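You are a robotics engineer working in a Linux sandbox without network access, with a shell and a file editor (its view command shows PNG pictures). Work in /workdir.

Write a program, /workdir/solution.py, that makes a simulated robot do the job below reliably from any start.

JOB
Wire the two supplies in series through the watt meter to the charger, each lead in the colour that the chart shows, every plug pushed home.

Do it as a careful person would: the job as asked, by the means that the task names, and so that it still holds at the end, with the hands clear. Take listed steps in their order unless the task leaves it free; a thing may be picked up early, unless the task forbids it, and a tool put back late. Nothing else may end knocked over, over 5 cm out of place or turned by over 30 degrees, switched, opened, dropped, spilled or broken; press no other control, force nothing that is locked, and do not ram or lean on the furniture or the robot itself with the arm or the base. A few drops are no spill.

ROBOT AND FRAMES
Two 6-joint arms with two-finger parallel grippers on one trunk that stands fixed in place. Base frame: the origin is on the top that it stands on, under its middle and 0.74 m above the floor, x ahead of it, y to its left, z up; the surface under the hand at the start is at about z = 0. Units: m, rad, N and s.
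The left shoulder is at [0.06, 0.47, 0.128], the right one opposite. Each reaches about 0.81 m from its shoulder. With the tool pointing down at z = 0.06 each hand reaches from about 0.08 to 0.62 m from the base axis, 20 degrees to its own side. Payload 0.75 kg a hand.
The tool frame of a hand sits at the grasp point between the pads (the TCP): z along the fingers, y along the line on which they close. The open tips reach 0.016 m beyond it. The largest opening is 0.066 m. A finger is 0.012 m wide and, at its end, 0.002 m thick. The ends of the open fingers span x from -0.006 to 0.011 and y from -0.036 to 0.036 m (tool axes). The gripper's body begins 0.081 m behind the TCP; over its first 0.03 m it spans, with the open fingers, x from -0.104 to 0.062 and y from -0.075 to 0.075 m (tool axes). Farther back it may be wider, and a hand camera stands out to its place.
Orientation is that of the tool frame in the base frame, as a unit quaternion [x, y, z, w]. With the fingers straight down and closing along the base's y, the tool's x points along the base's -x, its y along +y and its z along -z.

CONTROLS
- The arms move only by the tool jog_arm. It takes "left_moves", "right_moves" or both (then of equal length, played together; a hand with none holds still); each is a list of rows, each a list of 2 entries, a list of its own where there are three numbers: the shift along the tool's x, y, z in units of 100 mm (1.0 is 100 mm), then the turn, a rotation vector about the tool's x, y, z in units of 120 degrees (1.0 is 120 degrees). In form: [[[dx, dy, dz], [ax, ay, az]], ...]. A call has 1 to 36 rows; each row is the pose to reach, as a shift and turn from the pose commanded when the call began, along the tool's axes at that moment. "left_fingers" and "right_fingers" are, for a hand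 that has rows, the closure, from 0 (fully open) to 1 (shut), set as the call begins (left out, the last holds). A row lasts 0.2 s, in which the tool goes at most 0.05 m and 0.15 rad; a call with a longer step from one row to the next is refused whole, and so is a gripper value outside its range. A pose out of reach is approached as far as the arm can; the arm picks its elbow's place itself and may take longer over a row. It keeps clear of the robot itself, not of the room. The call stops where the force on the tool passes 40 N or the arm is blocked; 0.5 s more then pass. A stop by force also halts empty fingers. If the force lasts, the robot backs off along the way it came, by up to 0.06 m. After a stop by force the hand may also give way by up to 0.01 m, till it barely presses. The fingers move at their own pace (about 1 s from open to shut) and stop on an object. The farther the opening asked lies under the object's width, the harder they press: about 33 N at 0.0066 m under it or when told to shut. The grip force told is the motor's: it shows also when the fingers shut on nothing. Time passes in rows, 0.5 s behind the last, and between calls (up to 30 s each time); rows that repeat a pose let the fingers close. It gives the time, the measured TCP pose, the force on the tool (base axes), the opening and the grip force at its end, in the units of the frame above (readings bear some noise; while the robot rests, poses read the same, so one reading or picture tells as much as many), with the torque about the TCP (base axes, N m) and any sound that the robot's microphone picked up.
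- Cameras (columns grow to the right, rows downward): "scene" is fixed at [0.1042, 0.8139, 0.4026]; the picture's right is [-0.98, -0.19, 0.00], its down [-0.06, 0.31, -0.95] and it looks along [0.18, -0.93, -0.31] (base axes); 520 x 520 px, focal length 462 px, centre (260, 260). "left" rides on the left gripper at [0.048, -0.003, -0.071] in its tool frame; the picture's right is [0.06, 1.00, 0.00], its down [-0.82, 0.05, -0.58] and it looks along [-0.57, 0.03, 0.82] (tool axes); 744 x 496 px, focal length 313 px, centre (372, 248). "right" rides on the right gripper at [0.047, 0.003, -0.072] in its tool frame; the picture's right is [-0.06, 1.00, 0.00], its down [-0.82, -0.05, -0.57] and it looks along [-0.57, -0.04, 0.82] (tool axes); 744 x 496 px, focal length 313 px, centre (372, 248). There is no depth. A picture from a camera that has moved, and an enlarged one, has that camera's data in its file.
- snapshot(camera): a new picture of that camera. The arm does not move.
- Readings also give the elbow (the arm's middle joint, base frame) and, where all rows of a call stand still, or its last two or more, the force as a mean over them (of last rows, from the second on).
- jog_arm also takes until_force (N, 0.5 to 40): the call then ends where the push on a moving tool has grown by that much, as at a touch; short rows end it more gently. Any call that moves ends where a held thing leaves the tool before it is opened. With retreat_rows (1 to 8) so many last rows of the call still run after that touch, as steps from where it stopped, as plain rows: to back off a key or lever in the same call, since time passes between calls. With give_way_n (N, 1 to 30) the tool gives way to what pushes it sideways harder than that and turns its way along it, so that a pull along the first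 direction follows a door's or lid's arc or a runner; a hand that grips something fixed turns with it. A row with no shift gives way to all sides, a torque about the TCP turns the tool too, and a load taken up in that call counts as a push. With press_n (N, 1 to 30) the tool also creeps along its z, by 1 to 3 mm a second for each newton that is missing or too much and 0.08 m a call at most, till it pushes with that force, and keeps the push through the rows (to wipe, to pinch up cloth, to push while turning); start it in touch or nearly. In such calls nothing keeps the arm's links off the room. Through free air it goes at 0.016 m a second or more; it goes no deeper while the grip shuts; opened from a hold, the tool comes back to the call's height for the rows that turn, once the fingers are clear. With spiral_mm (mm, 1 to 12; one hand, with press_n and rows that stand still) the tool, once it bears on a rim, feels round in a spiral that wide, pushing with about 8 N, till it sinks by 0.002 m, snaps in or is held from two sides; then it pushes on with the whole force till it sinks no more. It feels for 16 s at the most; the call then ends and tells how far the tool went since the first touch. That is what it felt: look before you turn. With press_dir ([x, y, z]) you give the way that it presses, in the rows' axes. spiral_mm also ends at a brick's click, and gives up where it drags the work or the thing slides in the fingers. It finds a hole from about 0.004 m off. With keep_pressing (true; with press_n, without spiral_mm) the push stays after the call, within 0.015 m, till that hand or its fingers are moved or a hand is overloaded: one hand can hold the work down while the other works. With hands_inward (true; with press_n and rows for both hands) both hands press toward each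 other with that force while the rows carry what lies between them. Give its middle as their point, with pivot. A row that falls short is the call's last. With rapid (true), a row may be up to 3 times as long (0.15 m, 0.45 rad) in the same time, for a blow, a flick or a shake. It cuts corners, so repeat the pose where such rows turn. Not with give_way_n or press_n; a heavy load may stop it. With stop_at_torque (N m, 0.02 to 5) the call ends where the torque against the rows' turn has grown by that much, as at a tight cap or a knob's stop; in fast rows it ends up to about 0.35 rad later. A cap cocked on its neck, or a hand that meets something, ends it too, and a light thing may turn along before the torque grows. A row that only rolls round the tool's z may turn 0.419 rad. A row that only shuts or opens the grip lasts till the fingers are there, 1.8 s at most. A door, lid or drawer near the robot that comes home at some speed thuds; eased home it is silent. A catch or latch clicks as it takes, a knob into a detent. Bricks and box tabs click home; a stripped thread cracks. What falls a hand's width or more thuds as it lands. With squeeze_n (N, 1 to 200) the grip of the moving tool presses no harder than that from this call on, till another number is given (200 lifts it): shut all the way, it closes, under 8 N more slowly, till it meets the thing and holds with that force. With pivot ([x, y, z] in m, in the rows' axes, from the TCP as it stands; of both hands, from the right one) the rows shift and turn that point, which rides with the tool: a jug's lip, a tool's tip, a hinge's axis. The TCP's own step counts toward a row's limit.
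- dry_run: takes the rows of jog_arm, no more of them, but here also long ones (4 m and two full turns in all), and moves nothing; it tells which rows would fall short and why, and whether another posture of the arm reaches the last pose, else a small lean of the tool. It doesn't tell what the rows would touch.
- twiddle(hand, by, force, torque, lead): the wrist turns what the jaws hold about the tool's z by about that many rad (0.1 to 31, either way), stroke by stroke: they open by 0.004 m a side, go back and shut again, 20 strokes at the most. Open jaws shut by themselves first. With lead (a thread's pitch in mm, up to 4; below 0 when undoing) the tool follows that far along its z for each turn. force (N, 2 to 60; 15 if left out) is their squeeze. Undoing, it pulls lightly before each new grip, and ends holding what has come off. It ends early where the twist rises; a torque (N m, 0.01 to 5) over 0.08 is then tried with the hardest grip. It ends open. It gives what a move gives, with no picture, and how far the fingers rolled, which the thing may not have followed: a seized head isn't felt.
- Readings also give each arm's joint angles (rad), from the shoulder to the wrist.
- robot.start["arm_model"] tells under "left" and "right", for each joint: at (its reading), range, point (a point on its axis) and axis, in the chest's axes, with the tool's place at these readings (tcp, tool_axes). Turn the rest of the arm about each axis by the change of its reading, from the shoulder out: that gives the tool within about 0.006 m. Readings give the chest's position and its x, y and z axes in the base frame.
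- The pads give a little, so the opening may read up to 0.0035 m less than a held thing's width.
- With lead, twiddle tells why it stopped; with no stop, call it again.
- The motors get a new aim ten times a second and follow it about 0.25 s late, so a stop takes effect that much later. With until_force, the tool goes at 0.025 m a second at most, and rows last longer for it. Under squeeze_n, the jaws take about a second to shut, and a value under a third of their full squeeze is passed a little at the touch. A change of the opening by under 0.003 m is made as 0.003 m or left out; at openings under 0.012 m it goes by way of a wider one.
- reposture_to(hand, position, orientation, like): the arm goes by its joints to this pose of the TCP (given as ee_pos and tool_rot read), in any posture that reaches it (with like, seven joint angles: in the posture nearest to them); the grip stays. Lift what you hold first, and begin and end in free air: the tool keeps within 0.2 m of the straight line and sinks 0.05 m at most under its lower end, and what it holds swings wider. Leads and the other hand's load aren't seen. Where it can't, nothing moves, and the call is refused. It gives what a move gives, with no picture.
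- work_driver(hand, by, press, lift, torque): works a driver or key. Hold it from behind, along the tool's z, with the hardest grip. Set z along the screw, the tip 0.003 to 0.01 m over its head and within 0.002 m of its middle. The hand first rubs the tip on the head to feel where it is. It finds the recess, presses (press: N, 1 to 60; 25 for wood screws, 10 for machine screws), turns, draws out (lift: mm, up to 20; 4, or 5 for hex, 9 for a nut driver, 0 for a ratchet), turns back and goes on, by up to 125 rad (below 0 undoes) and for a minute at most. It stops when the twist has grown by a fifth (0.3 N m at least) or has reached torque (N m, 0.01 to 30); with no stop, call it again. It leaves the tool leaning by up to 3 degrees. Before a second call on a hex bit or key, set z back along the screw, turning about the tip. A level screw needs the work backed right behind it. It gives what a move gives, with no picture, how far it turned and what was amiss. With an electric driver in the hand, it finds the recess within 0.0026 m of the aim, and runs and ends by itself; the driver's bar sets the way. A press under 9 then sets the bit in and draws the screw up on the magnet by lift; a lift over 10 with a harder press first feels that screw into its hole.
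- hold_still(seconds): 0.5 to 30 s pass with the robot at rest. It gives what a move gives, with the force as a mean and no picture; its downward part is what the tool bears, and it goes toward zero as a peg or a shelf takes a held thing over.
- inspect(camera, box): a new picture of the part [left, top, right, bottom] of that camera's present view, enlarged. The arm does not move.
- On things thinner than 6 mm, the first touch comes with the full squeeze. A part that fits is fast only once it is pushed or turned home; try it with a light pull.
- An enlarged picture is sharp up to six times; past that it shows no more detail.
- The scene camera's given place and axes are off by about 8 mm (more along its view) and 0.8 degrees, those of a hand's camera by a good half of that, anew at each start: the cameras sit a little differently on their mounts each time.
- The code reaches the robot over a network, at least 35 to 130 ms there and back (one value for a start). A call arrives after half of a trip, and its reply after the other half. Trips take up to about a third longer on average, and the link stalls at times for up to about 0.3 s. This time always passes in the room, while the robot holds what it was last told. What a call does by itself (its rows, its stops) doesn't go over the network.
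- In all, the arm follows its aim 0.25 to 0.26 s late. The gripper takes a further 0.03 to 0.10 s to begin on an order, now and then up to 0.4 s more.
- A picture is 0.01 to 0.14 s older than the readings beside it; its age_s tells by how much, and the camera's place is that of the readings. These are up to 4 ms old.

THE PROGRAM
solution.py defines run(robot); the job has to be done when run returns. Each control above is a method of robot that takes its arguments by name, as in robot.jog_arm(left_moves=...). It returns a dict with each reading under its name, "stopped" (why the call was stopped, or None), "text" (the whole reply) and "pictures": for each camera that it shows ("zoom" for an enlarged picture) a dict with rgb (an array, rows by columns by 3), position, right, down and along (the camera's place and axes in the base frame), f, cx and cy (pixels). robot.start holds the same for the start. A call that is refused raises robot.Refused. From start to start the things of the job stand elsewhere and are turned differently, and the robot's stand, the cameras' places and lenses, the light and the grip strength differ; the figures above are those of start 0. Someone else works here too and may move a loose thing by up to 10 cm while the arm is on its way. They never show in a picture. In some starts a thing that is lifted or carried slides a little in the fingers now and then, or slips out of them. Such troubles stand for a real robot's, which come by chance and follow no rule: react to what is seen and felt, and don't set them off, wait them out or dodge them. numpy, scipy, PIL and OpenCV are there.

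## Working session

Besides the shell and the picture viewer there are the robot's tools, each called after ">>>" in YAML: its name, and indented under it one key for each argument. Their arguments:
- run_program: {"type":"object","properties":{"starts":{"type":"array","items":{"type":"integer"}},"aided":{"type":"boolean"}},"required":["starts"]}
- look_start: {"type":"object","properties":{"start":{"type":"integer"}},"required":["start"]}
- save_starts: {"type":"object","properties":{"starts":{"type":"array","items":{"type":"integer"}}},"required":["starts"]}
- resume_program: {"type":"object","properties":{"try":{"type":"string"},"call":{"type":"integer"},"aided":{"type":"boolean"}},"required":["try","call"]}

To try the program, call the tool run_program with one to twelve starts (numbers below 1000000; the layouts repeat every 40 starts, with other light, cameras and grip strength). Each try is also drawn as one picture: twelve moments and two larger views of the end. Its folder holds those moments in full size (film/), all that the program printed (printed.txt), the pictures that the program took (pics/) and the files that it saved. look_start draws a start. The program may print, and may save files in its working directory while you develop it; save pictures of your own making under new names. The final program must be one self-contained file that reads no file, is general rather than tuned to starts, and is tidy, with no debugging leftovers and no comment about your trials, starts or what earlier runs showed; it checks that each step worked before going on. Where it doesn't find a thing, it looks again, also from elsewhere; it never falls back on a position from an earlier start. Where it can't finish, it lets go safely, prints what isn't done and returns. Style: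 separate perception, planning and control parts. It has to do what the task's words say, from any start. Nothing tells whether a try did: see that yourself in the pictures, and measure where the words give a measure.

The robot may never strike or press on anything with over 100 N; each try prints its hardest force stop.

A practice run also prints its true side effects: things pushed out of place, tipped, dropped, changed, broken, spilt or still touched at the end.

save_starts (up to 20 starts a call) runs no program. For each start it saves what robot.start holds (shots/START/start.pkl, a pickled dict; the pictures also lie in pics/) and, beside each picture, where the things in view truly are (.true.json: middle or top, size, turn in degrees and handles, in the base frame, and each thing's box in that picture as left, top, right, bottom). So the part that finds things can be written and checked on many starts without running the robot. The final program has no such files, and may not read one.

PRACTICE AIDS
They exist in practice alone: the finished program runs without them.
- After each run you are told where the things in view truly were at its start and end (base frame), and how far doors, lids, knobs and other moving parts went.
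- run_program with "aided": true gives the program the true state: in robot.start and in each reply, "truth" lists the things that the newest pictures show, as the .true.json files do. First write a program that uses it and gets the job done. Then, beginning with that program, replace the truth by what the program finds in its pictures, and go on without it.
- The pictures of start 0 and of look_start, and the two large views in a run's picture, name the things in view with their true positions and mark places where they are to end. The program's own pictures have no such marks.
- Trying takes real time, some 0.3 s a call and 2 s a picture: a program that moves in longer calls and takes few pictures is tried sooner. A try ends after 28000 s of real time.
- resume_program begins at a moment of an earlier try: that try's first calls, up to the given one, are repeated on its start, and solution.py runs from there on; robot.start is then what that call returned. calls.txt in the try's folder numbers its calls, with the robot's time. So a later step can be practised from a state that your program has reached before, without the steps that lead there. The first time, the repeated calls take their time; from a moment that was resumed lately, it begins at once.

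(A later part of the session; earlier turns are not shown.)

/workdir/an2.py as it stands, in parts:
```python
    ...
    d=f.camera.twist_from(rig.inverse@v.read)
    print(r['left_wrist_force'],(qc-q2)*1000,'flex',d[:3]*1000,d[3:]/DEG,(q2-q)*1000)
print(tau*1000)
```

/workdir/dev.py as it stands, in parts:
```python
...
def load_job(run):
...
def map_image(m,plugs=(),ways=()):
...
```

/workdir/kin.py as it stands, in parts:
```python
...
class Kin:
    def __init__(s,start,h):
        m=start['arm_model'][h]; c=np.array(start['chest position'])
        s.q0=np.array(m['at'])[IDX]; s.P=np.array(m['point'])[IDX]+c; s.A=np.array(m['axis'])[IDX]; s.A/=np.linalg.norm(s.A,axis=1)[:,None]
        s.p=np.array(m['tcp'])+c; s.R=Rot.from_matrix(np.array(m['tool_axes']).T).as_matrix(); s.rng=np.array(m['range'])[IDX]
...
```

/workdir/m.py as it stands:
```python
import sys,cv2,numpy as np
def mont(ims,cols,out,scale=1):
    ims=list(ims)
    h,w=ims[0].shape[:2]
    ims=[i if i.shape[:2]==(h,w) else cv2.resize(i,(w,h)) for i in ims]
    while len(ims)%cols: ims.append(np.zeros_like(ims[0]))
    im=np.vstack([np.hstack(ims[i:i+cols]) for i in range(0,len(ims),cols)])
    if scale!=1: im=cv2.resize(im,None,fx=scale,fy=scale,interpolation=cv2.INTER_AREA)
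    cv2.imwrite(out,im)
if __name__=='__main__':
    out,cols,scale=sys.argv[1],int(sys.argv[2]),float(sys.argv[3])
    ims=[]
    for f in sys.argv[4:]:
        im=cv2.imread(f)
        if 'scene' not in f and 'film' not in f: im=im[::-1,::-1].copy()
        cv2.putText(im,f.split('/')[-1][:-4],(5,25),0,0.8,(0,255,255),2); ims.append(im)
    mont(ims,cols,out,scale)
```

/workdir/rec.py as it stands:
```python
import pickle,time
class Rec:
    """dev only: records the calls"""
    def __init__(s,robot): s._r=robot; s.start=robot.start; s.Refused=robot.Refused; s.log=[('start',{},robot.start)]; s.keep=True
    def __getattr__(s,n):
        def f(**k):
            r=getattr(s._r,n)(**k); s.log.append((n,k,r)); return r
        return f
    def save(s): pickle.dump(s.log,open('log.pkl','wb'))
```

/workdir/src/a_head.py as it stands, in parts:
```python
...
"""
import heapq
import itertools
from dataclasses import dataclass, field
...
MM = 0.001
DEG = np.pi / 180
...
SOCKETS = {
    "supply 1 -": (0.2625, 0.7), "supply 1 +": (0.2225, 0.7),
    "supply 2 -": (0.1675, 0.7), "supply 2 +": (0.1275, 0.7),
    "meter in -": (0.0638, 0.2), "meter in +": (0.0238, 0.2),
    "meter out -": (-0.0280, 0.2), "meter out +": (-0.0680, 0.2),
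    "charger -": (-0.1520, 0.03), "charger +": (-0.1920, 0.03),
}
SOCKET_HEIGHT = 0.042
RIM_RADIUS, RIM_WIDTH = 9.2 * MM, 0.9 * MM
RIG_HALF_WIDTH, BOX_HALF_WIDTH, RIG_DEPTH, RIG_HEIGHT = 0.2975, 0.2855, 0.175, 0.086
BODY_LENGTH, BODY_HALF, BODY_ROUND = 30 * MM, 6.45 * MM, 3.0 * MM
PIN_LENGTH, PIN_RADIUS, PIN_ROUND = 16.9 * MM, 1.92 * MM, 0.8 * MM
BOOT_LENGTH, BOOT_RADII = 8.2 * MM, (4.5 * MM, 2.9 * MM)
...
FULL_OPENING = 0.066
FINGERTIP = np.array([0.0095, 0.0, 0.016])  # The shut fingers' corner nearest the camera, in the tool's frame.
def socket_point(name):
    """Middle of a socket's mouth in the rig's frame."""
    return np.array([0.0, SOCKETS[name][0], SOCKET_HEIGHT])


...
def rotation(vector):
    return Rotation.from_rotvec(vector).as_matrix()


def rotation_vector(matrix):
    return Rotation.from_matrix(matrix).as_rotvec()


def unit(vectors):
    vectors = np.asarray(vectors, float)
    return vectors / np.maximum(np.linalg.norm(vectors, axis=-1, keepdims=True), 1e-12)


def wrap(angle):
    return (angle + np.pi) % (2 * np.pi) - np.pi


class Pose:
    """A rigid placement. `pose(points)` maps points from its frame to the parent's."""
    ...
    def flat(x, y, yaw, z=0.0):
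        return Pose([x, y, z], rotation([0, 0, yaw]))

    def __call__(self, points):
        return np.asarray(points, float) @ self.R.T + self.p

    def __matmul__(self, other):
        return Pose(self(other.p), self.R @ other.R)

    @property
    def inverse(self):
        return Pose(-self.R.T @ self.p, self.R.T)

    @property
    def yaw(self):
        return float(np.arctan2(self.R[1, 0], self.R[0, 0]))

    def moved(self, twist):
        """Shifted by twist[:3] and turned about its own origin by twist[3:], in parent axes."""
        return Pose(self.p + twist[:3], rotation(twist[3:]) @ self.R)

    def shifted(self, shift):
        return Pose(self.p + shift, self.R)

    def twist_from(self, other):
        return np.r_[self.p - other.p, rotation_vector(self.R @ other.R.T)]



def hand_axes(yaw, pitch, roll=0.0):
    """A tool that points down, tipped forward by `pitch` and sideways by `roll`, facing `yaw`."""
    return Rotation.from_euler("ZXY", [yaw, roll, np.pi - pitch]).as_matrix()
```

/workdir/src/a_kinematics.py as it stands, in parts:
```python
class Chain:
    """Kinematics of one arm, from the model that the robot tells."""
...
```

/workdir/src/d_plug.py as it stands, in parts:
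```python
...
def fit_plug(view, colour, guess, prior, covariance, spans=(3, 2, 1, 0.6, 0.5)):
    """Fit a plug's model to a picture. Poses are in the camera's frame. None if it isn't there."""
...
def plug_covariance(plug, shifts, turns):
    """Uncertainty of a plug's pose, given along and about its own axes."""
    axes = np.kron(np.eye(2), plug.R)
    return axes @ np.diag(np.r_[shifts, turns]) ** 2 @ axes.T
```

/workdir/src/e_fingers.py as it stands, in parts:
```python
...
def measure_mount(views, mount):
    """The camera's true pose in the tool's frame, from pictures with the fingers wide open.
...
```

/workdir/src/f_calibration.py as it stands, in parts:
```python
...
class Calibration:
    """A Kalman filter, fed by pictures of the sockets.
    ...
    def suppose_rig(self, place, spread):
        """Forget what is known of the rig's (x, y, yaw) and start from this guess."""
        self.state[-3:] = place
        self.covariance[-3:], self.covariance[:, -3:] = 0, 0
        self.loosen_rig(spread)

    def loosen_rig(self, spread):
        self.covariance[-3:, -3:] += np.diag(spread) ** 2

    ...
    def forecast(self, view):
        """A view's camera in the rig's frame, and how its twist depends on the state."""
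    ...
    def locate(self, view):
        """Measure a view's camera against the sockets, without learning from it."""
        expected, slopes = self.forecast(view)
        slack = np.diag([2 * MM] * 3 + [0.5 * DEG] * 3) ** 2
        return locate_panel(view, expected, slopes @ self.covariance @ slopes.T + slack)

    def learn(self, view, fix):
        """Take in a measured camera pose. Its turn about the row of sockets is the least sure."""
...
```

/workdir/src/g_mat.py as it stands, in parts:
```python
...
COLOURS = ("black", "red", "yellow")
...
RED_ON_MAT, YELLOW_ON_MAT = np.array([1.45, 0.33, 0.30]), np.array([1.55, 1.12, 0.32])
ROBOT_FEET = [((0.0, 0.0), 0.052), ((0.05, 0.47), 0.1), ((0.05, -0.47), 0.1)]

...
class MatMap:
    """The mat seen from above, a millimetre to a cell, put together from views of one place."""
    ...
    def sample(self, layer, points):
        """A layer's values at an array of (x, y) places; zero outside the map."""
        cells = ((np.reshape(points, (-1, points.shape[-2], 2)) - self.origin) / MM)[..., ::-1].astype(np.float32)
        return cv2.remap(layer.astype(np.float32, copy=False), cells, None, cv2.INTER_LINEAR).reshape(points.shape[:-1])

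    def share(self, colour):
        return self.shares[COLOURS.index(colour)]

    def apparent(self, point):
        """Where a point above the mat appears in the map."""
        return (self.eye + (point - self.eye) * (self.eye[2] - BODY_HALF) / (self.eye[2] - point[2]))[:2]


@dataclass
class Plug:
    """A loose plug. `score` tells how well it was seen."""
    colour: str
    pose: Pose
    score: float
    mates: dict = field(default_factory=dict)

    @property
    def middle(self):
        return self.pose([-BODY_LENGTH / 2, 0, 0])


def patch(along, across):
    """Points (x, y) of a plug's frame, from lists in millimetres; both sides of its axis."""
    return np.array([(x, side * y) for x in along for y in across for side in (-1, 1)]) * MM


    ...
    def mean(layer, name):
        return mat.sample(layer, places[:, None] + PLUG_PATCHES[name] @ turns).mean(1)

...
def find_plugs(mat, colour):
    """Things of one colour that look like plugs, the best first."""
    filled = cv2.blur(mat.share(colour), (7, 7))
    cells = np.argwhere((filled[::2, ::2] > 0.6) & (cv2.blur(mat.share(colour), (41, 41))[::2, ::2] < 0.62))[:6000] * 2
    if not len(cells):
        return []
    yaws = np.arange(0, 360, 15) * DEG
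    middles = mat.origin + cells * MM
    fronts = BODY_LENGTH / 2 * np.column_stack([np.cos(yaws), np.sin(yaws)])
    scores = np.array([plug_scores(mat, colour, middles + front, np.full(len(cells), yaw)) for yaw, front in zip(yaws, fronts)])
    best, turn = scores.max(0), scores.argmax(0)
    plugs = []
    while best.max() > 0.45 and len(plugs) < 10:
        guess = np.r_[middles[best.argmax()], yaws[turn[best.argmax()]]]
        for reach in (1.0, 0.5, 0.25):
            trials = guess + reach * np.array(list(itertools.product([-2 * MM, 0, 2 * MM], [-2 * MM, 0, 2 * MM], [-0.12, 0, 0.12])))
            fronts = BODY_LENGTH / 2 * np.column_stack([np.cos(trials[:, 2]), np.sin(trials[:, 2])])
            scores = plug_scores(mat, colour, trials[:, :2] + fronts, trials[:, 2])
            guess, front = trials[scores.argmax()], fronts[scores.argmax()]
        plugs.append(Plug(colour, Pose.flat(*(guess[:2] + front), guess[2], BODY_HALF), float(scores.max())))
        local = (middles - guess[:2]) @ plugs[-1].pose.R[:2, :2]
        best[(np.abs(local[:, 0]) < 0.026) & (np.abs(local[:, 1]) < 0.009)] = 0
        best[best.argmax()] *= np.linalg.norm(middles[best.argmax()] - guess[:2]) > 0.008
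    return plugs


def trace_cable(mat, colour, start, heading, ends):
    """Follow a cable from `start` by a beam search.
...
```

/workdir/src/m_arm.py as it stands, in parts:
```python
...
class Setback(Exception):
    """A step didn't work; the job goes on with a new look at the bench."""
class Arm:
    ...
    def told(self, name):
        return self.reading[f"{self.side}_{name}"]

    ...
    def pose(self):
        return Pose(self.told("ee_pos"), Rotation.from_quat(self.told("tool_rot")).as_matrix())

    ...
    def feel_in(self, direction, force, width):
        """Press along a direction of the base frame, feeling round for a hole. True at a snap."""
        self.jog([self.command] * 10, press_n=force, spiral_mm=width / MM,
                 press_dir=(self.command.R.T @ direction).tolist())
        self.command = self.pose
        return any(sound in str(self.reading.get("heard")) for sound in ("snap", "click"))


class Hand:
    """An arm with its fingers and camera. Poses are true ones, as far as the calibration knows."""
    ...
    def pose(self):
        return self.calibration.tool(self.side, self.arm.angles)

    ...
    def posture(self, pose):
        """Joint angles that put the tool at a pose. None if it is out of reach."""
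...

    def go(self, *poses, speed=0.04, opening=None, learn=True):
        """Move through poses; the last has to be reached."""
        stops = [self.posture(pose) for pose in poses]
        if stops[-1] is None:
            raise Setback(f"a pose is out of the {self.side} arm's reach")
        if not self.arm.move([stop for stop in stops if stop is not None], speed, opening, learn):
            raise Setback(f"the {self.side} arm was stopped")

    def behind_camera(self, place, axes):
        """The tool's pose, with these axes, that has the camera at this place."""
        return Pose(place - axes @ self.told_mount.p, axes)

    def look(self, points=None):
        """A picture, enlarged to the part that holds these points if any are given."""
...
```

View /workdir/tmp/a.png

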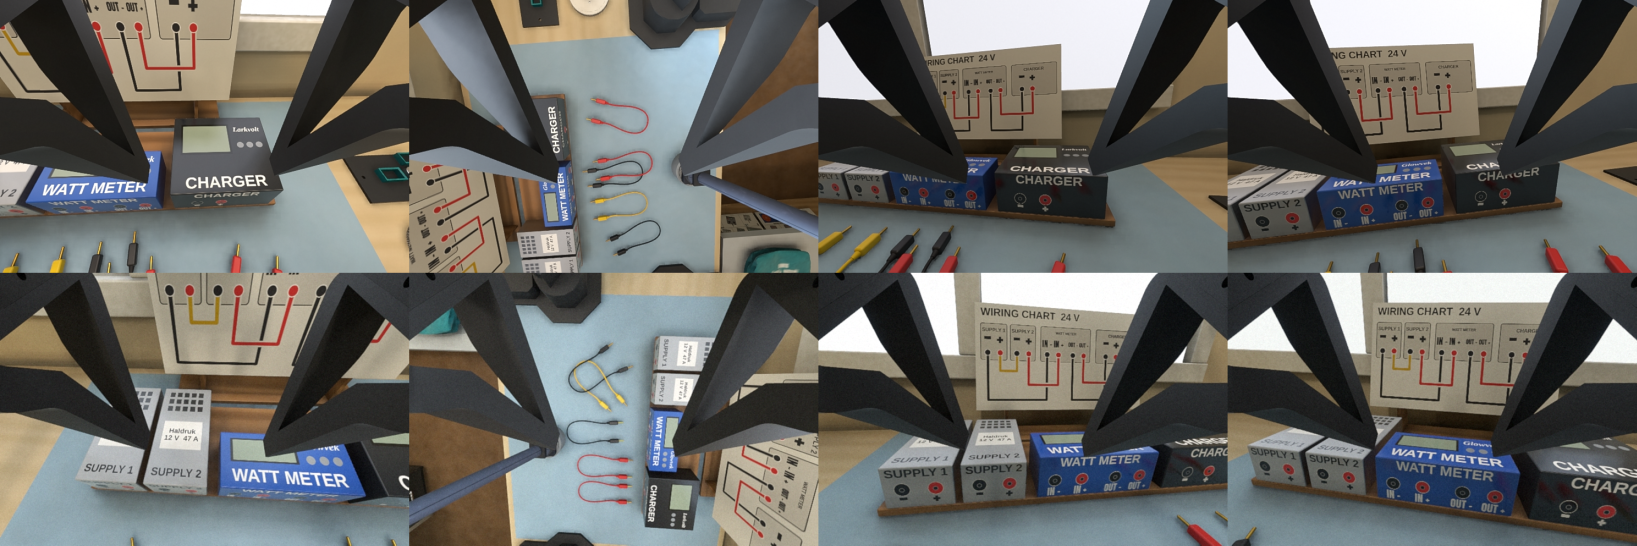

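View /workdir/tmp/b.png

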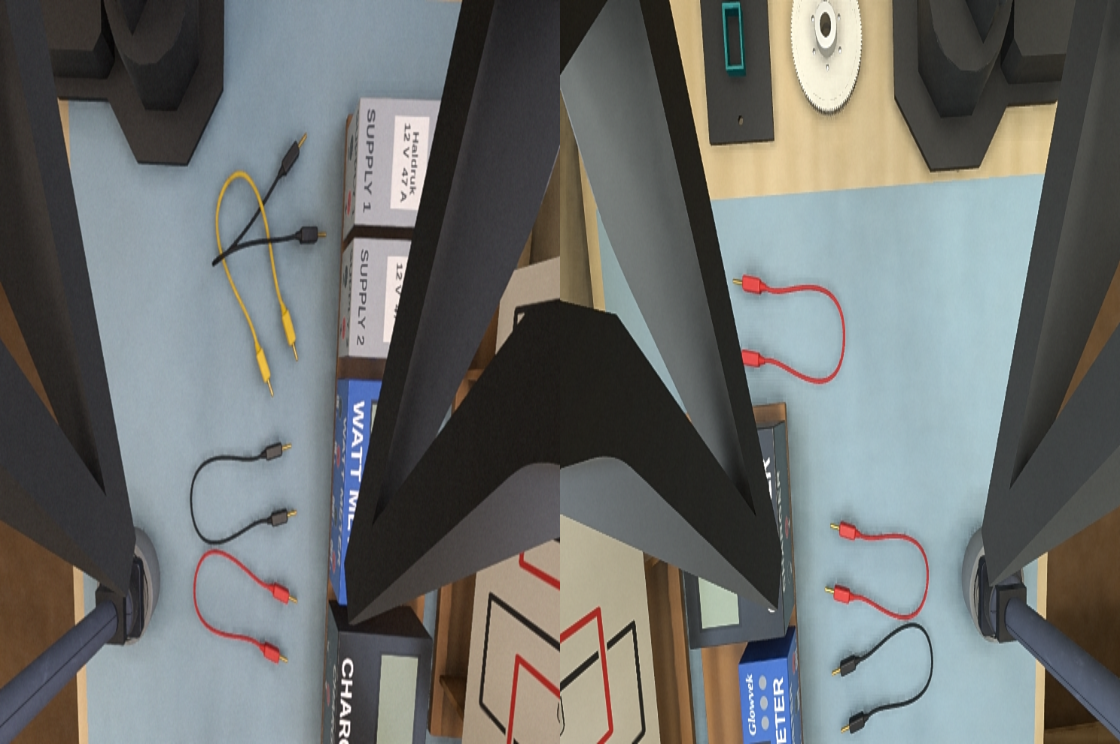

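```bash
cd /workdir
python3 - <<'E'
s=open('src/a_head.py').read()
s=s.replace('''SOCKET_HEIGHT = 0.042
''','''# The chart's links: the two sockets of each, the left one first, and its lead's colour.
LINKS = {
    ("supply 1 -", "meter in -"): "black", ("supply 1 +", "supply 2 -"): "yellow",
    ("supply 2 +", "meter in +"): "red", ("meter out -", "charger -"): "black",
    ("meter out +", "charger +"): "red",
}
SOCKET_HEIGHT = 0.042
''')
s=s.replace("import heapq\n","")
s=s.replace('''        return np.r_[self.p - other.p, rotation_vector(self.R @ other.R.T)]



''','''        return np.r_[self.p - other.p, rotation_vector(self.R @ other.R.T)]


''')
open('src/a_head.py','w').write(s)

s=open('src/g_mat.py').read()
s=s.replace("ROBOT_FEET = [((0.0, 0.0), 0.052), ((0.05, 0.47), 0.1), ((0.05, -0.47), 0.1)]","ROBOT_FEET = [((0.0, 0.0), 0.052), ((0.06, 0.47), 0.112), ((0.06, -0.47), 0.112)]")
s=s.replace('''    score: float
    mates: dict = field(default_factory=dict)
''','''    score: float
''')
s=s.replace('''    def apparent(self, point):
        """Where a point above the mat appears in the map."""
        return (self.eye + (point - self.eye) * (self.eye[2] - BODY_HALF) / (self.eye[2] - point[2]))[:2]
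''','''    def apparent(self, point):
        """Where a point above the mat appears in the map."""
        return (self.eye + (point - self.eye) * (self.eye[2] - BODY_HALF) / (self.eye[2] - point[2]))[:2]

    def bare_share(self, point):
        """How much of what is seen round a point is bare mat."""
        around = point[:2] + np.mgrid[-30:31:3, -30:31:3].reshape(2, -1).T * MM
        bare = self.sample(self.seen & (self.shares.sum(0) < 0.2), around)
        return bare.sum() / max(self.sample(self.seen, around).sum(), 1.0)
''')
s=s.replace('''@dataclass
class Plug:''','''@dataclass(eq=False)
class Plug:''')
s=s.replace('''    @property
    def middle(self):
        return self.pose([-BODY_LENGTH / 2, 0, 0])
''','''    @property
    def middle(self):
        return self.pose([-BODY_LENGTH / 2, 0, 0])

    @property
    def tail(self):
        return self.pose([-BODY_LENGTH - BOOT_LENGTH - 2 * MM, 0, 0])
''')
s=s.replace('"""A loose plug. `score` tells how well it was seen."""','"""A plug and its pose in the base frame. `score` tells how well it was seen."""')
open('src/g_mat.py','w').write(s)
E
cat > src/h_bench.py <<'E'


class Bench:
    """What lies where, from maps of the mat and from the record of the plugs that are in."""

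    def __init__(self, maps, rig, links, filled):
        self.maps, self.rig = maps, rig
        self.seated = {name: Plug(colour, rig @ Pose(socket_point(name)), 1.0)
                       for link, colour in links.items() for name in link if name in filled}
        self.loose, self.missing = {}, 0
        for colour in COLOURS:
            count = sum(name not in filled for link in links if links[link] == colour for name in link)
            self.loose[colour] = self.best_plugs(colour, count)
            self.missing += count - len(self.loose[colour])

    def best_plugs(self, colour, count):
        """The likeliest loose plugs of a colour, each taken from the map that shows it best."""
        sightings = []
        for mat in self.maps if count else []:
            for plug in find_plugs(mat, colour):
                plug.score -= 0.6 * np.clip(1 - mat.bare_share(plug.middle) / 0.35, 0, 1)
                plug.score -= 0.3 * np.linalg.norm(plug.middle[:2] - mat.eye[:2])
                if plug.score > 0.5 and not any(
                        other.colour == colour and np.linalg.norm(plug.middle[:2] - mat.apparent(other.middle)) < 0.018
                        for other in self.seated.values()):
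                    sightings.append(plug)
        plugs = []
        for plug in sorted(sightings, key=lambda plug: -plug.score):
            if all(np.linalg.norm(plug.middle - other.middle) > 0.016 for other in plugs):
                plugs.append(plug)
        return plugs[:count]

    def cable_costs(self, plug, others):
        """For each of the others, how unlikely it is that one cable joins it to this plug."""
        costs = np.full(len(others), 12.0)
        for mat in self.maps:
            start = mat.apparent(plug.tail)
            if mat.sample(mat.seen, start[None])[0] > 0.5:
                ends = [[*other.tail[:2], other.pose.yaw] for other in others]
                traces = trace_cable(mat, plug.colour, start, plug.pose.yaw + np.pi, np.array(ends))
                costs = np.minimum(costs, [cost for cost, _ in traces])
        return costs + [10 * np.linalg.norm(other.tail - plug.tail) for other in others]

    def leads(self, plugs):
        """Sort up to four plugs of one colour into pairs that share a cable, the first plug's first."""
        if len(plugs) <= 2:
            return [plugs]
        costs = {}
        for first, plug in enumerate(plugs[:-1]):
            for second, cost in enumerate(self.cable_costs(plug, plugs[first + 1:]), first + 1):
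                costs[first, second] = cost
        note("cable costs", plugs[0].colour, {k: round(float(v), 1) for k, v in costs.items()})
        pairings = [((0, 1), (2, 3)), ((0, 2), (1, 3)), ((0, 3), (1, 2))]
        best = min(pairings, key=lambda pairs: sum(costs.get(pair, 8.0) for pair in pairs))
        return [[plugs[index] for index in pair if index < len(plugs)] for pair in best]

    def clutter(self, points, but=None):
        """How much of these places cables and plugs cover, leaving one colour out if asked."""
        mat = min(self.maps, key=lambda mat: np.linalg.norm(mat.eye[:2] - points.reshape(-1, 2).mean(0)))
        return np.max([mat.sample(mat.share(colour), points) for colour in COLOURS if colour != but], 0).mean(-1)


def plug_from_close(view, rig, plug, reach):
    """A loose plug's exact pose from a picture taken near by. None if it isn't within `reach`."""
    guesses = [plug.pose]
    if reach > 6 * MM:
        for found in find_plugs(MatMap([view], rig, plug.middle, (0.06, 0.06)), plug.colour):
            if np.linalg.norm(found.middle - plug.middle) < reach:
                turned = abs(wrap(found.pose.yaw - plug.pose.yaw)) > np.pi / 2
                guesses += [found.pose] + [found.pose @ Pose.flat(-BODY_LENGTH, 0, np.pi)] * int(turned)
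    fixes = []
    for guess in guesses:
        guess = view.camera.inverse @ guess
        spread = plug_covariance(guess, [6 * MM, 6 * MM, 2.5 * MM], [12 * DEG, 6 * DEG, 12 * DEG])
        fixes.append(fit_plug(view, plug.colour, guess, guess, spread, spans=(4, 3, 2, 1, 0.6, 0.5)))
    note("close fits", [fix and np.round([fix.body, fix.front, fix.pin], 2).tolist() for fix in fixes])
    best = max(filter(None, fixes), key=lambda fix: fix.score, default=None)
    if best is None or best.score < 0.6:
        return None
    found = Plug(plug.colour, view.camera @ best.pose, best.score)
    return found if np.linalg.norm(found.middle - plug.middle) < reach + 5 * MM else None


def plug_in_hand(view, colour, held):
    """The pose of a held plug in the tool's frame, starting from where it last was. None if unseen."""
    best = None
    for slide, tilt in ((0, 0), (-5, 0), (5, 0), (0, -15), (0, 15), (-10, 0), (0, -30), (0, 30)):
        about = Pose([-BODY_LENGTH / 2, 0, 0])
        guess = view.mount.inverse @ held @ about @ Pose([slide * MM, 0, 0], rotation([0, tilt * DEG, 0])) @ about.inverse
        spread = plug_covariance(guess, [4 * MM, 1.5 * MM, 3 * MM], [3 * DEG, 8 * DEG, 2 * DEG])
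        fix = fit_plug(view, colour, guess, guess, spread)
        if fix and (best is None or fix.score > best.score + 0.03):
            best = fix
        if best and best.score > 1.3:
            break
    note("in hand", best and np.round([best.body, best.front, best.pin], 2).tolist())
    return view.mount @ best.pose if best and best.score > 0.5 else None
E
cat > src/k_plan.py <<'E'


# ======================================================================================
# Planning
# ======================================================================================

GRIP_POINT = FINGERTIP - [4.5 * MM, 0, 4.5 * MM]  # The spot between the pads that a plug's axis passes.


@dataclass
class Grip:
    """A way to hold a plug: how far behind its front, the hand's angles to it, and the opening before."""
    behind: float = 18 * MM
    pitch: float = 15 * DEG
    roll: float = 0.0
    yaw: float = 0.0
    opening: float = 0.028

    @property
    def awkwardness(self):
        return (abs(self.behind - Grip.behind) / 0.03 + abs(self.pitch - Grip.pitch) + 1.5 * abs(self.roll)
                + 2 * abs(self.yaw) + (Grip.opening - self.opening) / 0.04)

    def tool(self, plug):
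        """The tool's pose for a plug at this pose, which may be rolled or a little tipped."""
        place = plug([-self.behind, 0, 0])
        place[2] = max(place[2], BODY_HALF)
        tip = np.arcsin(plug.R[2, 0])
        axes = hand_axes(plug.yaw + self.yaw, self.pitch + (tip if abs(tip) > 12 * DEG else 0), self.roll)
        return Pose(place - axes @ GRIP_POINT, axes)


GRIPS = sorted((Grip(behind * MM, pitch * DEG, roll * DEG, yaw * DEG, opening)
                for behind in (12, 15, 18, 21, 24) for pitch in (0, 15, 27)
                for roll, yaw in ((0, 0), (-12, 0), (12, 0), (-24, 0), (24, 0), (0, -12), (0, 12))
                for opening in (0.028, 0.021)), key=lambda grip: grip.awkwardness)


@dataclass
class Step:
    """Take a plug, and either push it into a socket or lay it down at a spot."""
    cost: float
    hand: "Hand"
    plug: Plug
    grip: Grip
    socket: str = None
    spot: Pose = None


def hand_outline(opening):
    """Points on the fingers, the gripper's body and the camera, in the tool's frame."""
    fingers = [[0.003 + front * (0.006 + 0.12 * up), side * (opening / 2 + outer * min(0.003 + 0.43 * up, 0.04)), FINGERTIP[2] - up]
               for up in np.arange(0, 0.095, 0.008) for front in (-1, 1) for side in (-1, 1) for outer in (0, 0.5, 1)]
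    body = [[x, y, -0.081] for x in np.linspace(-0.104, 0.062, 5) for y in np.linspace(-0.075, 0.075, 5)]
    return np.array(fingers + body + [[0.07, y, -0.055] for y in (-0.025, 0.025)])


def box_distances(points, low, high):
    return np.linalg.norm(np.maximum(np.maximum(low - points, points - high), 0), axis=-1)


def clearance(bench, tool, opening):
    """The least distance from the hand to the rig, to the plugs in it and to the robot's feet."""
    points = tool(hand_outline(opening))
    local = bench.rig.inverse(points)
    distances = [box_distances(local, [0, -BOX_HALF_WIDTH, 0], [RIG_DEPTH, BOX_HALF_WIDTH, RIG_HEIGHT]),
                 box_distances(local, [-0.004, -RIG_HALF_WIDTH, 0], [RIG_DEPTH, RIG_HALF_WIDTH, 0.014])]
    distances += [box_distances(local - socket_point(name), [-BODY_LENGTH - 0.006, -BODY_HALF, -BODY_HALF],
                                [0, BODY_HALF, BODY_HALF]) for name in bench.seated]
    distances += [np.linalg.norm(points[:, :2] - middle, axis=1) - 0.6 * radius for middle, radius in ROBOT_FEET]
    return min(values.min() for values in distances)


def upright(held):
    """A held plug's pose in the tool's frame, rolled about its axis to lie square to the pads."""
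    along = held.R[:, 0]
    across = unit([0, 1, 0] - along * along[1])
    return Pose(held.p, np.column_stack([along, across, np.cross(along, across)]))


def before_socket(rig, name, gap, height=0.0):
    """A plug's pose with its pin's tip `gap` before a socket's mouth."""
    return rig @ Pose(socket_point(name) + [-PIN_LENGTH - gap, 0, height])


class Planner:
    """Chooses the next step. It remembers the grips that didn't work."""

    def __init__(self, hands, links):
        self.hands, self.links, self.missed = hands, links, []

    def next_step(self, bench):
        """The cheapest step; a link that is begun is finished first. None if there is none."""
        steps = []
        for order, (link, plugs) in enumerate(self.leads_for_links(bench)):
            plugs = sorted(plugs, key=lambda plug: -plug.middle[1])
            sockets = [name for name in link if name not in bench.seated]
            for rank, plug in enumerate(plugs):
                for hand in self.hands:
                    cost, grip = self.best_grip(bench, hand, plug)
                    for place, socket in enumerate(sockets if grip else []):
                        step = self.step_to(bench, hand, plug, grip, socket, link)
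                        if step:
                            step.cost += cost + 0.15 * order + 1.5 * (rank != place)
                            steps.append(step)
        return min(steps, key=lambda step: step.cost, default=None)

    def leads_for_links(self, bench):
        """Pairs of a link to work on and the loose plugs of its lead."""
        for link, colour in self.links.items():
            seated = [bench.seated[name] for name in link if name in bench.seated]
            if len(seated) == 1:
                return [(link, bench.leads(seated + bench.loose[colour])[0][1:])]
        work = {}
        for colour in COLOURS:
            links = [link for link in self.links if self.links[link] == colour and link[0] not in bench.seated]
            leads = [lead for lead in bench.leads(bench.loose[colour]) if lead]
            work.update(zip(links, sorted(leads, key=lambda lead: -np.mean([plug.middle[1] for plug in lead]))))
        return [(link, work[link]) for link in self.links if link in work]

    def best_grip(self, bench, hand, plug):
        """The cost of the best grip that this hand can reach, and that grip."""
        best = (np.inf, None)
        if not hand.near(plug.middle):
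            return best
        for grip in GRIPS:
            if grip.awkwardness >= best[0]:
                break
            tool = grip.tool(plug.pose)
            room = clearance(bench, tool, grip.opening)
            cost = grip.awkwardness + self.crowding(bench, plug, grip) + max(0.0, 1 - room / 0.012) ** 2 * 2
            cost += sum(0.2 * (np.linalg.norm(tool.p - other.p) < 0.02)
                        + 0.8 * np.exp(-(np.linalg.norm(tool.twist_from(other) * np.repeat([1, 0.02], 3)) / 0.004) ** 2)
                        for other in self.missed)
            if room > 2 * MM and cost < best[0] and hand.reaches(tool, tool.shifted([0, 0, 0.07])):
                best = (cost, grip)
        return best

    @staticmethod
    def crowding(bench, plug, grip):
        """A cost for what the fingers would come down on or sweep up, and for what lies over the plug."""
        along = -grip.behind / MM + np.array([-6, -3, 0, 3, 6])
        swept = patch(along, np.arange(9.5, grip.opening / 2 / MM + 4.6, 1.5))
        over = patch(np.linspace(-60, 0, 21), [0, 3])
        swept, over = (plug.pose.p[:2] + points @ plug.pose.R[:2, :2].T for points in (swept, over))
        return 10 * bench.clutter(swept) + 3 * bench.clutter(over, but=plug.colour)

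    def serves(self, bench, hand, socket):
        """Whether a hand can push a plug into this socket, with some reach to spare."""
        return hand.reaches(*(Grip().tool(before_socket(bench.rig, socket, gap, height)).shifted([0, -0.008 * hand.sign, 0])
                              for gap, height in ((-0.035, 0), (0.03, 0.06))))

    def step_to(self, bench, hand, plug, grip, socket, link):
        """The step that brings a plug to a socket, or else to where the other hand can take it over."""
        if self.serves(bench, hand, socket):
            stretch = max(0.0, 0.05 - hand.sign * bench.rig(socket_point(socket))[1])
            return Step(2 * stretch, hand, plug, grip, socket=socket)
        spots = [Pose.flat(x, y, bench.rig.yaw, BODY_HALF) for x in bench.rig.p[0] - np.arange(0.06, 0.2, 0.015)
                 for y in -hand.sign * np.arange(-0.02, 0.07, 0.01)]
        anchors = [bench.seated[name].tail for name in link if name in bench.seated]

        def cost(spot):
            around = spot.p[:2] + patch(np.arange(-45, 20, 4), [0, 4, 8, 12, 16, 20]) @ spot.R[:2, :2].T
            return (8 * bench.clutter(around) + 3 * abs(spot.p[0] - bench.rig.p[0] + 0.1) + 3 * hand.sign * spot.p[1]
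                    + sum(30 * max(0.0, np.linalg.norm(spot.p - anchor) - 0.2) for anchor in anchors))

        for spot in sorted(spots, key=cost):
            if all(other.reaches(Grip().tool(spot), Grip().tool(spot).shifted([0, -0.01 * other.sign, 0.07])) for other in self.hands):
                return Step(1.0 + cost(spot), hand, plug, grip, spot=spot)
        return None
E
python3 - <<'E'
s=open('/workdir/src/m_arm.py').read()
s=s.replace('''    def go(self, *poses''','''    def near(self, point):
        """Whether a point is close enough to the shoulder to be worth trying."""
        return np.linalg.norm(point[:2] - self.arm.chain.points[0, :2]) < 0.7

    def reaches(self, *poses):
        return all(self.posture(pose) is not None for pose in poses)

    def go(self, *poses''')
open('/workdir/src/m_arm.py','w').write(s)
E
cat > src/p_job.py <<'E'


# ======================================================================================
# Control: the job
# ======================================================================================

STATION = np.array([0.25, 0.2, 0.55])  # Where the left camera looks down from; the right one opposite.
CARRY_HEIGHT = 0.075
PLUG_BOX = np.array(list(itertools.product((-0.05, 0.03), (-0.025, 0.025), (0.0,))))


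class Job:
    def __init__(self, robot):
        start = robot.start
        chest = Pose(start["chest position"], np.array(start["chest axes"]).T)
        self.calibration = Calibration({side: Chain(start["arm_model"][side], chest) for side in ("left", "right")})
        self.hands = [Hand(robot, side, self.calibration) for side in ("left", "right")]
        self.links, self.filled = dict(LINKS), set()
        self.planner = Planner(self.hands, self.links)

    @property
    def rig(self):
        return self.calibration.rig

    def run(self):
        self.calibrate()
        for _ in range(self.limit):
            if len(self.filled) == len(SOCKETS):
                break
            bench = self.survey()
            step = self.planner.next_step(bench)
            if step is None:
                note("no step")
                break
            note("STEP", step.hand.side, step.plug.colour, step.plug.middle[:2] * 1000, round(step.plug.pose.yaw / DEG), step.socket or step.spot.p, "cost %.2f" % step.cost, [round(v) for v in (step.grip.behind / MM, step.grip.pitch / DEG, step.grip.roll / DEG, step.grip.yaw / DEG, step.grip.opening / MM)])
            try:
                held = self.pick(step, bench)
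                if step.socket:
                    self.plug_in(step.hand, step.plug.colour, held, step.socket)
                else:
                    self.lay_down(step.hand, held, step.spot)
            except Setback as setback:
                note("SETBACK", setback)
            self.withdraw(step.hand)
        note("filled", len(self.filled))

    limit = 16

    # ---- Looking ----

    def park(self, hand, shift=(0, 0, 0)):
        """Take a hand high up, to where its camera sees its half of the mat between the open fingers."""
        tool = hand.behind_camera((STATION + shift) * [1, hand.sign, 1], hand_axes(hand.sign * 90 * DEG, -45 * DEG))
        eye, gap = tool(hand.mount.p), tool(FINGERTIP)
        aim = eye + (gap - eye) * eye[2] / (eye[2] - gap[2])
        hand.go(tool.shifted([STATION[0] + shift[0] - aim[0], 0, 0]), speed=0.046, opening=FULL_OPENING)

    def mat_map(self, hand):
        views = [hand.look(np.array([[x, hand.sign * y, 0] for x in (0.04, 0.46) for y in span]))
                 for span in ((-0.17, 0.17), (0.15, 0.49))]
        return MatMap(views, self.rig, [0.26, hand.sign * 0.16], [0.25, 0.34])

    def survey(self):
        """Map the mat from above, and from other places as long as plugs are missing."""
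        maps = []
        for shift in ((0, 0, 0), (0.05, 0.05, 0), (-0.05, -0.04, -0.03)):
            for hand in self.hands:
                if any(shift):
                    self.park(hand, shift)
                maps.append(self.mat_map(hand))
            bench = Bench(maps, self.rig, self.links, self.filled)
            note("bench", bench.missing, {c[0]: [round(p.score, 2) for p in ps] for c, ps in bench.loose.items()}, bench=bench)
            if not bench.missing:
                break
        return bench

    def search_rig(self, view):
        """Look for the row of sockets at any distance. True if it was found."""
        fixes, before = [], self.calibration.state[-3:].copy()
        for distance in np.arange(0.26, 0.50, 0.03):
            self.calibration.suppose_rig([distance, 0.03, 0.0], [0.015, 0.1, 4 * DEG])
            fix = self.calibration.locate(view)
            if fix:
                fixes.append((sum(fix.support.values()), distance, fix))
        support, distance, fix = max(fixes, key=lambda entry: entry[0], default=(0, 0, None))
        if support < 3.5:
            self.calibration.suppose_rig(before, [0.015, 0.015, 2 * DEG])
            return False
        self.calibration.suppose_rig([distance, 0.03, 0.0], [0.05, 0.2, 10 * DEG])
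        self.calibration.learn(view, fix)
        return True

    def see_panel(self, view):
        """Measure a view against the sockets and learn from it. None if they aren't made out."""
        fix = self.calibration.locate(view)
        note("panel", fix and (fix.camera.twist_from(self.calibration.forecast(view)[0]) * np.repeat([1000, 1 / DEG], 3)).round(1), fix and np.round(list(fix.support.values()), 1))
        if fix:
            self.calibration.learn(view, fix)
        return fix

    def look_from(self, hand, place, yaw, pitch):
        """A picture with the camera at a place; place and yaw are given as for the left hand."""
        hand.go(hand.behind_camera(np.multiply(place, [1, hand.sign, 1]), hand_axes(hand.sign * yaw * DEG, pitch * DEG)),
                opening=FULL_OPENING)
        return hand.look()

    def measure_camera(self, hand):
        """Find how a hand's camera truly sits, from its fingertips against the mat."""
        views = [hand.lens]
        for x, y in ((0.14, 0.2), (0.11, 0.17), (0.13, 0.23), (0.10, 0.13), (0.15, 0.26), (0.09, 0.2)):
            views.append(self.look_from(hand, [x, y, 0.18], 0, 0))
            mount = measure_mount(views, hand.told_mount) if len(views) > 3 else None
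            if mount:
                hand.mount = mount
                break
        note(hand.side, "mount", len(views), hand.mount.twist_from(hand.told_mount)[:3] * 1000)

    def calibrate(self):
        """Find the rig, and with its sockets each arm's errors."""
        self.park(self.hands[1])
        found = False
        for hand in self.hands:
            self.measure_camera(hand)
            good = 0
            for place, yaw, pitch in (([0.13, 0.18, 0.2], -10, 38), ([0.14, 0.03, 0.2], 5, 38), ([0.16, 0.1, 0.18], 0, 42),
                                      ([0.17, 0.22, 0.22], -20, 35), ([0.12, 0.08, 0.24], 0, 35)):
                view = self.look_from(hand, place, yaw, pitch)
                good += bool(self.see_panel(view) if found else self.search_rig(view))
                found = found or good > 0
                if good == 2:
                    break
            if not good:
                raise Setback("the sockets were not found")
            for y in (0.04, 0.18):
                hand.go(Pose([self.rig.p[0] - 0.05, hand.sign * y, 0.095], hand_axes(self.rig.yaw, 22 * DEG)))
                self.see_panel(hand.look())
            self.park(hand)

    # ---- Handling ----

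    def pick(self, step, bench):
        """Take a plug off the mat. Returns its pose in the tool's frame."""
        hand, plug, grip = step.hand, step.plug, step.grip
        hand.go(grip.tool(plug.pose).shifted([0, 0, 0.13]), grip.tool(plug.pose).shifted([0, 0, 0.07]), speed=0.046)
        for height, reach in ((0.022, 0.025), (0.0, 0.005)):
            plug = plug_from_close(hand.look(plug.pose(PLUG_BOX * 1.3)), self.rig, plug, reach)
            if plug is None:
                self.planner.missed.append(grip.tool(step.plug.pose))
                raise Setback("the plug is not where it was")
            note("plug at", (plug.middle - step.plug.middle) * 1000, rotation_vector(step.plug.pose.R.T @ plug.pose.R) / DEG)
            tool = grip.tool(plug.pose)
            hand.go(tool.shifted([0, 0, height + 0.015]), tool.shifted([0, 0, height]), speed=0.012, opening=grip.opening)
            note("miss", (hand.pose.p - tool.p - [0, 0, height]) * 1000)
        held = hand.pose.inverse @ plug.pose
        hand.arm.grip(0.0)
        note("opening", hand.opening)
        if abs(hand.opening - 0.012) > 0.0022:
            self.planner.missed.append(grip.tool(step.plug.pose))
            raise Setback("the fingers didn't shut on the plug alone")
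        held = upright(Pose(held.p * [1, 0, 1], rotation([0, 0, 0]) @ self.squared(held)))
        hand.go(hand.pose.shifted([0, 0, CARRY_HEIGHT - plug.pose.p[2]]), speed=0.015)
        return held

    @staticmethod
    def squared(held):
        along = unit(held.R[:, 0] * [1, 0, 1])
        return np.column_stack([along, [0, 1, 0], np.cross(along, [0, 1, 0])])

    def lay_down(self, hand, held, spot):
        tool = spot @ upright(held).inverse
        hand.go(tool.shifted([0, 0, CARRY_HEIGHT - spot.p[2]]), speed=0.02)
        hand.go(tool.shifted([0, 0, 2 * MM]), speed=0.012)

    def sight(self, hand, colour, held, socket):
        """Look at a held plug before its socket.

        Returns its pose in the tool's frame, and in the socket's.
        """
        view = hand.look(hand.pose(held([[-0.02, 0, 0]]) + np.array([[0, -0.04, 0], [0, 0.04, 0]])).tolist()
                         + self.rig(socket_point(socket) + [[0, y, z] for y in (-0.055, 0.055) for z in (-0.014, 0.014)]).tolist())
        held = plug_in_hand(view, colour, held)
        if held is None or hand.opening < 0.009:
            raise Setback("the plug is no longer in the hand")
        fix = self.see_panel(view)
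        camera = fix.camera if fix else self.calibration.forecast(view)[0]
        seen = (camera @ hand.mount.inverse @ held).shifted(-socket_point(socket))
        note("tip", seen(PIN_TIP) * 1000, "axis", seen.R[1:, 0] / DEG, "held", held.p * 1000, np.arctan2(-held.R[2, 0], -held.R[0, 0]) / DEG)
        return held, seen

    def plug_in(self, hand, colour, held, socket):
        """Carry a held plug to its socket, line it up by eye and push it home."""
        hand.go(before_socket(self.rig, socket, 0.03, CARRY_HEIGHT - SOCKET_HEIGHT) @ upright(held).inverse, speed=0.02)
        held, seen = self.sight(hand, colour, held, socket)
        for _ in range(3):
            offset = np.zeros(3)
            for attempt in range(4):
                hand.go(*(before_socket(self.rig, socket, gap).shifted(offset) @ upright(held).inverse for gap in (0.014, 0.005)),
                        speed=0.008)
                held, seen = self.sight(hand, colour, held, socket)
                if np.linalg.norm(seen(PIN_TIP)[1:]) < (1.2 + 0.3 * attempt) * MM:
                    break
                offset -= 0.5 * self.rig.R @ (seen(PIN_TIP) * [0, 1, 1])
            for force in (10, 15, 20, 25):
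                snapped = hand.arm.feel_in(self.rig.R[:, 0], force, 3 * MM)
                note("press", force, snapped, hand.arm.reading["stopped"], np.round(hand.arm.told("wrist_force")))
                self.calibration.loosen_rig([1 * MM, 0.5 * MM, 0.2 * DEG])
                held, seen = self.sight(hand, colour, held, socket)
                if snapped:
                    self.filled.add(socket)
                    return
                if seen(PIN_TIP)[0] < 2 * MM:
                    break
        raise Setback("the plug didn't go home")

    def withdraw(self, hand):
        """Let go and take the hand straight up and away."""
        hand.arm.grip(max(hand.opening, 0.026))
        hand.go(hand.pose.shifted([0, 0, max(0.13 - hand.pose.p[2], 0.01)]), speed=0.02)
        self.park(hand)
E
cat > solution.py <<'E'
import sys; sys.path.insert(0,'/workdir')
import dev
from dev import *
from rec import Rec
def run(robot):
    robot=Rec(robot); dev.ROBOT=robot
    job=Job(robot); dev.JOB=job
    Job.limit=4
    try:
        job.run()
    finally:
        robot.save(); dev.finish()
E
python3 - <<'E'
s=open('/workdir/dev.py').read()
s+='''
ROBOT=None; JOB=None; NOTES=[]; STATES=[]
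def _fmt(a):
    if isinstance(a,np.ndarray): return '['+' '.join('%.1f'%v if abs(a).max()>1.5 else '%.2f'%v for v in a.ravel())+']'
    if isinstance(a,(float,np.floating)): return '%.4g'%a
    return str(a).replace('np.float64','')
def note(*a,bench=None):
    n=len(ROBOT.log)-1 if ROBOT else 0
    line='%d '%n+' '.join(_fmt(x) for x in a); NOTES.append(line)
    if ROBOT is None: print(line); return
    STATES.append((n,JOB.calibration.state.copy(),JOB.calibration.covariance.copy(),set(JOB.filled)))
    if bench is not None:
        P=[p for ps in bench.loose.values() for p in ps]
        cv2.imwrite('map%03d.png'%n,np.hstack([map_image(m,P) for m in bench.maps[-2:]]))
def finish():
    open('notes.txt','w').write('\\n'.join(NOTES)+'\\n')
    pickle.dump((JOB.calibration.state,{h.side:(h.mount.p,h.mount.R) for h in JOB.hands}),open('cal.pkl','wb'))
    pickle.dump(STATES,open('states.pkl','wb'))
    print('filled',len(JOB.filled),'steps',sum('STEP' in l for l in NOTES),[l for l in NOTES if 'SETBACK' in l][:6])
'''
open('/workdir/dev.py','w').write(s)
E
python3 - <<'E'
import sys; sys.path.insert(0,'/workdir')
from dev import *
job,vs,L=load_job('runs/013_start75')
maps=[MatMap([v],job.rig,[0.26,s*0.16],[0.25,0.34]) for v,s in zip(vs[-2:],(1,-1))]
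t=time.time(); b=Bench(maps,job.rig,job.links,set()); print(time.time()-t,b.missing,{c:[round(p.score,2) for p in ps] for c,ps in b.loose.items()})
st=job.planner.next_step(b); print(time.time()-t,st.cost,st.hand.side,st.plug.middle,st.grip,st.socket)
print([(n,[job.planner.serves(b,h,n) for h in job.hands]) for n in SOCKETS])
P=[p for ps in b.loose.values() for p in ps]
cv2.imwrite('tmp/a.png',np.hstack([map_image(m,P) for m in maps]))
E
```

```text
0.3300166130065918 0 {'black': [np.float64(1.09), np.float64(1.02), np.float64(1.0), np.float64(0.97)], 'red': [np.float64(1.24), np.float64(1.24), np.float64(1.2), np.float64(1.18)], 'yellow': [np.float64(1.26), np.float64(1.23)]}
0 cable costs black {(0, 1): 15.8, (0, 2): 15.3, (0, 3): 2.3, (1, 2): 2.3, (1, 3): 15.2, (2, 3): 14.7}
0 cable costs red {(0, 1): 2.5, (0, 2): 4.1, (0, 3): 4.2, (1, 2): 4.1, (1, 3): 2.8, (2, 3): 2.4}
4.617687940597534 0.7542721 left [0.28 0.31 0.01] Grip(behind=0.018000000000000002, pitch=0.2617993877991494, roll=0.0, yaw=0.0, opening=0.028) supply 1 -
[('supply 1 -', [True, False]), ('supply 1 +', [True, False]), ('supply 2 -', [True, False]), ('supply 2 +', [True, False]), ('meter in -', [True, True]), ('meter in +', [True, True]), ('meter out -', [True, True]), ('meter out +', [False, True]), ('charger -', [False, True]), ('charger +', [False, True])]
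```

View /workdir/tmp/a.png

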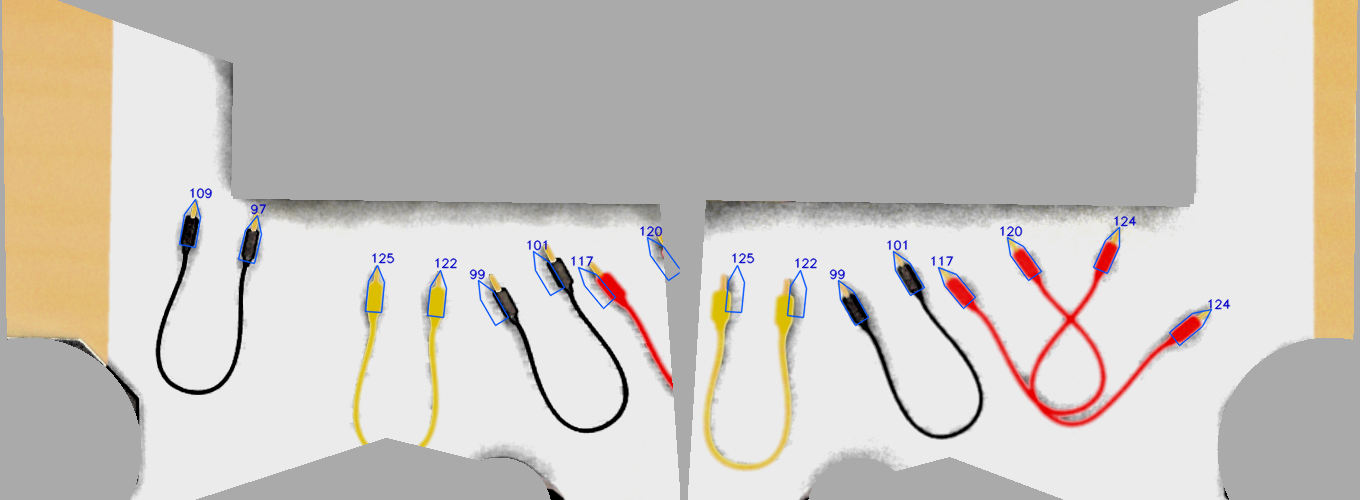

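```bash
cd /workdir; python3 - <<'E'
s=open('src/g_mat.py').read()
s=s.replace('''    """A plug and its pose in the base frame. `score` tells how well it was seen."""
    colour: str
    pose: Pose
    score: float
''','''    """A plug and its pose in the base frame, how well it was seen, and in which map.

    The maps differ by some millimetres, so its sightings in the others are kept as well.
    """
    colour: str
    pose: Pose
    score: float
    mat: MatMap = None
    sightings: dict = field(default_factory=dict)
''')
s=s.replace("BODY_HALF), float(scores.max())))","BODY_HALF), float(scores.max()), mat))")
s=s.replace('''    def bare_share(self, point):''','''    def clutter(self, pose, points, but=None):
        """How much of these places of a frame cables and plugs cover, one colour left out if asked."""
        places = pose.p[:2] + points @ pose.R[:2, :2].T
        return np.max([self.sample(self.share(colour), places) for colour in COLOURS if colour != but], 0).mean()

    def bare_share(self, point):''')
open('src/g_mat.py','w').write(s)
s=open('src/h_bench.py').read()
s=s.replace('''            if all(np.linalg.norm(plug.middle - other.middle) > 0.016 for other in plugs):
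                plugs.append(plug)
''','''            distance, same = min(((np.linalg.norm(plug.middle - other.middle), other) for other in plugs
                                  if plug.mat not in other.sightings), key=lambda entry: entry[0], default=(1.0, None))
            if distance > 0.026:
                plugs.append(same := plug)
            same.sightings[plug.mat] = plug
''')
s=s.replace('''            start = mat.apparent(plug.tail)
            if mat.sample(mat.seen, start[None])[0] > 0.5:
                ends = [[*other.tail[:2], other.pose.yaw] for other in others]
                traces = trace_cable(mat, plug.colour, start, plug.pose.yaw + np.pi, np.array(ends))
''','''            first, *ends = (one.sightings.get(mat, one) for one in [plug] + others)
            start = mat.apparent(first.tail)
            if mat.sample(mat.seen, start[None])[0] > 0.5:
                ends = np.array([[*end.tail[:2], end.pose.yaw] for end in ends])
                traces = trace_cable(mat, plug.colour, start, first.pose.yaw + np.pi, ends)
''')
a=s.index("    def clutter(self"); b=s.index("def plug_from_close")
s=s[:a]+'''    def map_over(self, point):
        return min(self.maps, key=lambda mat: np.linalg.norm(mat.eye[:2] - point[:2]))


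'''+s[b:]
open('src/h_bench.py','w').write(s)
s=open('src/k_plan.py').read()
s=s.replace('''        swept, over = (plug.pose.p[:2] + points @ plug.pose.R[:2, :2].T for points in (swept, over))
        return 10 * bench.clutter(swept) + 3 * bench.clutter(over, but=plug.colour)''','''        return 10 * plug.mat.clutter(plug.pose, swept) + 3 * plug.mat.clutter(plug.pose, over, but=plug.colour)''')
s=s.replace("def crowding(bench, plug, grip)","def crowding(plug, grip)").replace("self.crowding(bench, plug, grip)","self.crowding(plug, grip)")
s=s.replace('''            around = spot.p[:2] + patch(np.arange(-45, 20, 4), [0, 4, 8, 12, 16, 20]) @ spot.R[:2, :2].T
            return (8 * bench.clutter(around) +''','''            clutter = bench.map_over(spot.p).clutter(spot, patch(np.arange(-45, 20, 4), [0, 4, 8, 12, 16, 20]))
            return (8 * clutter +''')
open('src/k_plan.py','w').write(s)
E
python3 - <<'E'
import sys; sys.path.insert(0,'/workdir')
from dev import *
job,vs,L=load_job('runs/013_start75')
maps=[MatMap([v],job.rig,[0.26,s*0.16],[0.25,0.34]) for v,s in zip(vs[-2:],(1,-1))]
t=time.time(); b=Bench(maps,job.rig,job.links,set())
st=job.planner.next_step(b); print(time.time()-t,st.cost,st.hand.side,st.plug.middle,st.grip,st.socket)
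E
```

```text
0 cable costs black {(0, 1): 15.8, (0, 2): 15.3, (0, 3): 2.3, (1, 2): 2.2, (1, 3): 15.2, (2, 3): 14.7}
0 cable costs red {(0, 1): 2.5, (0, 2): 4.1, (0, 3): 4.2, (1, 2): 4.1, (1, 3): 2.8, (2, 3): 2.4}
4.671766996383667 0.7542721 left [0.28 0.31 0.01] Grip(behind=0.018000000000000002, pitch=0.2617993877991494, roll=0.0, yaw=0.0, opening=0.028) supply 1 -
```

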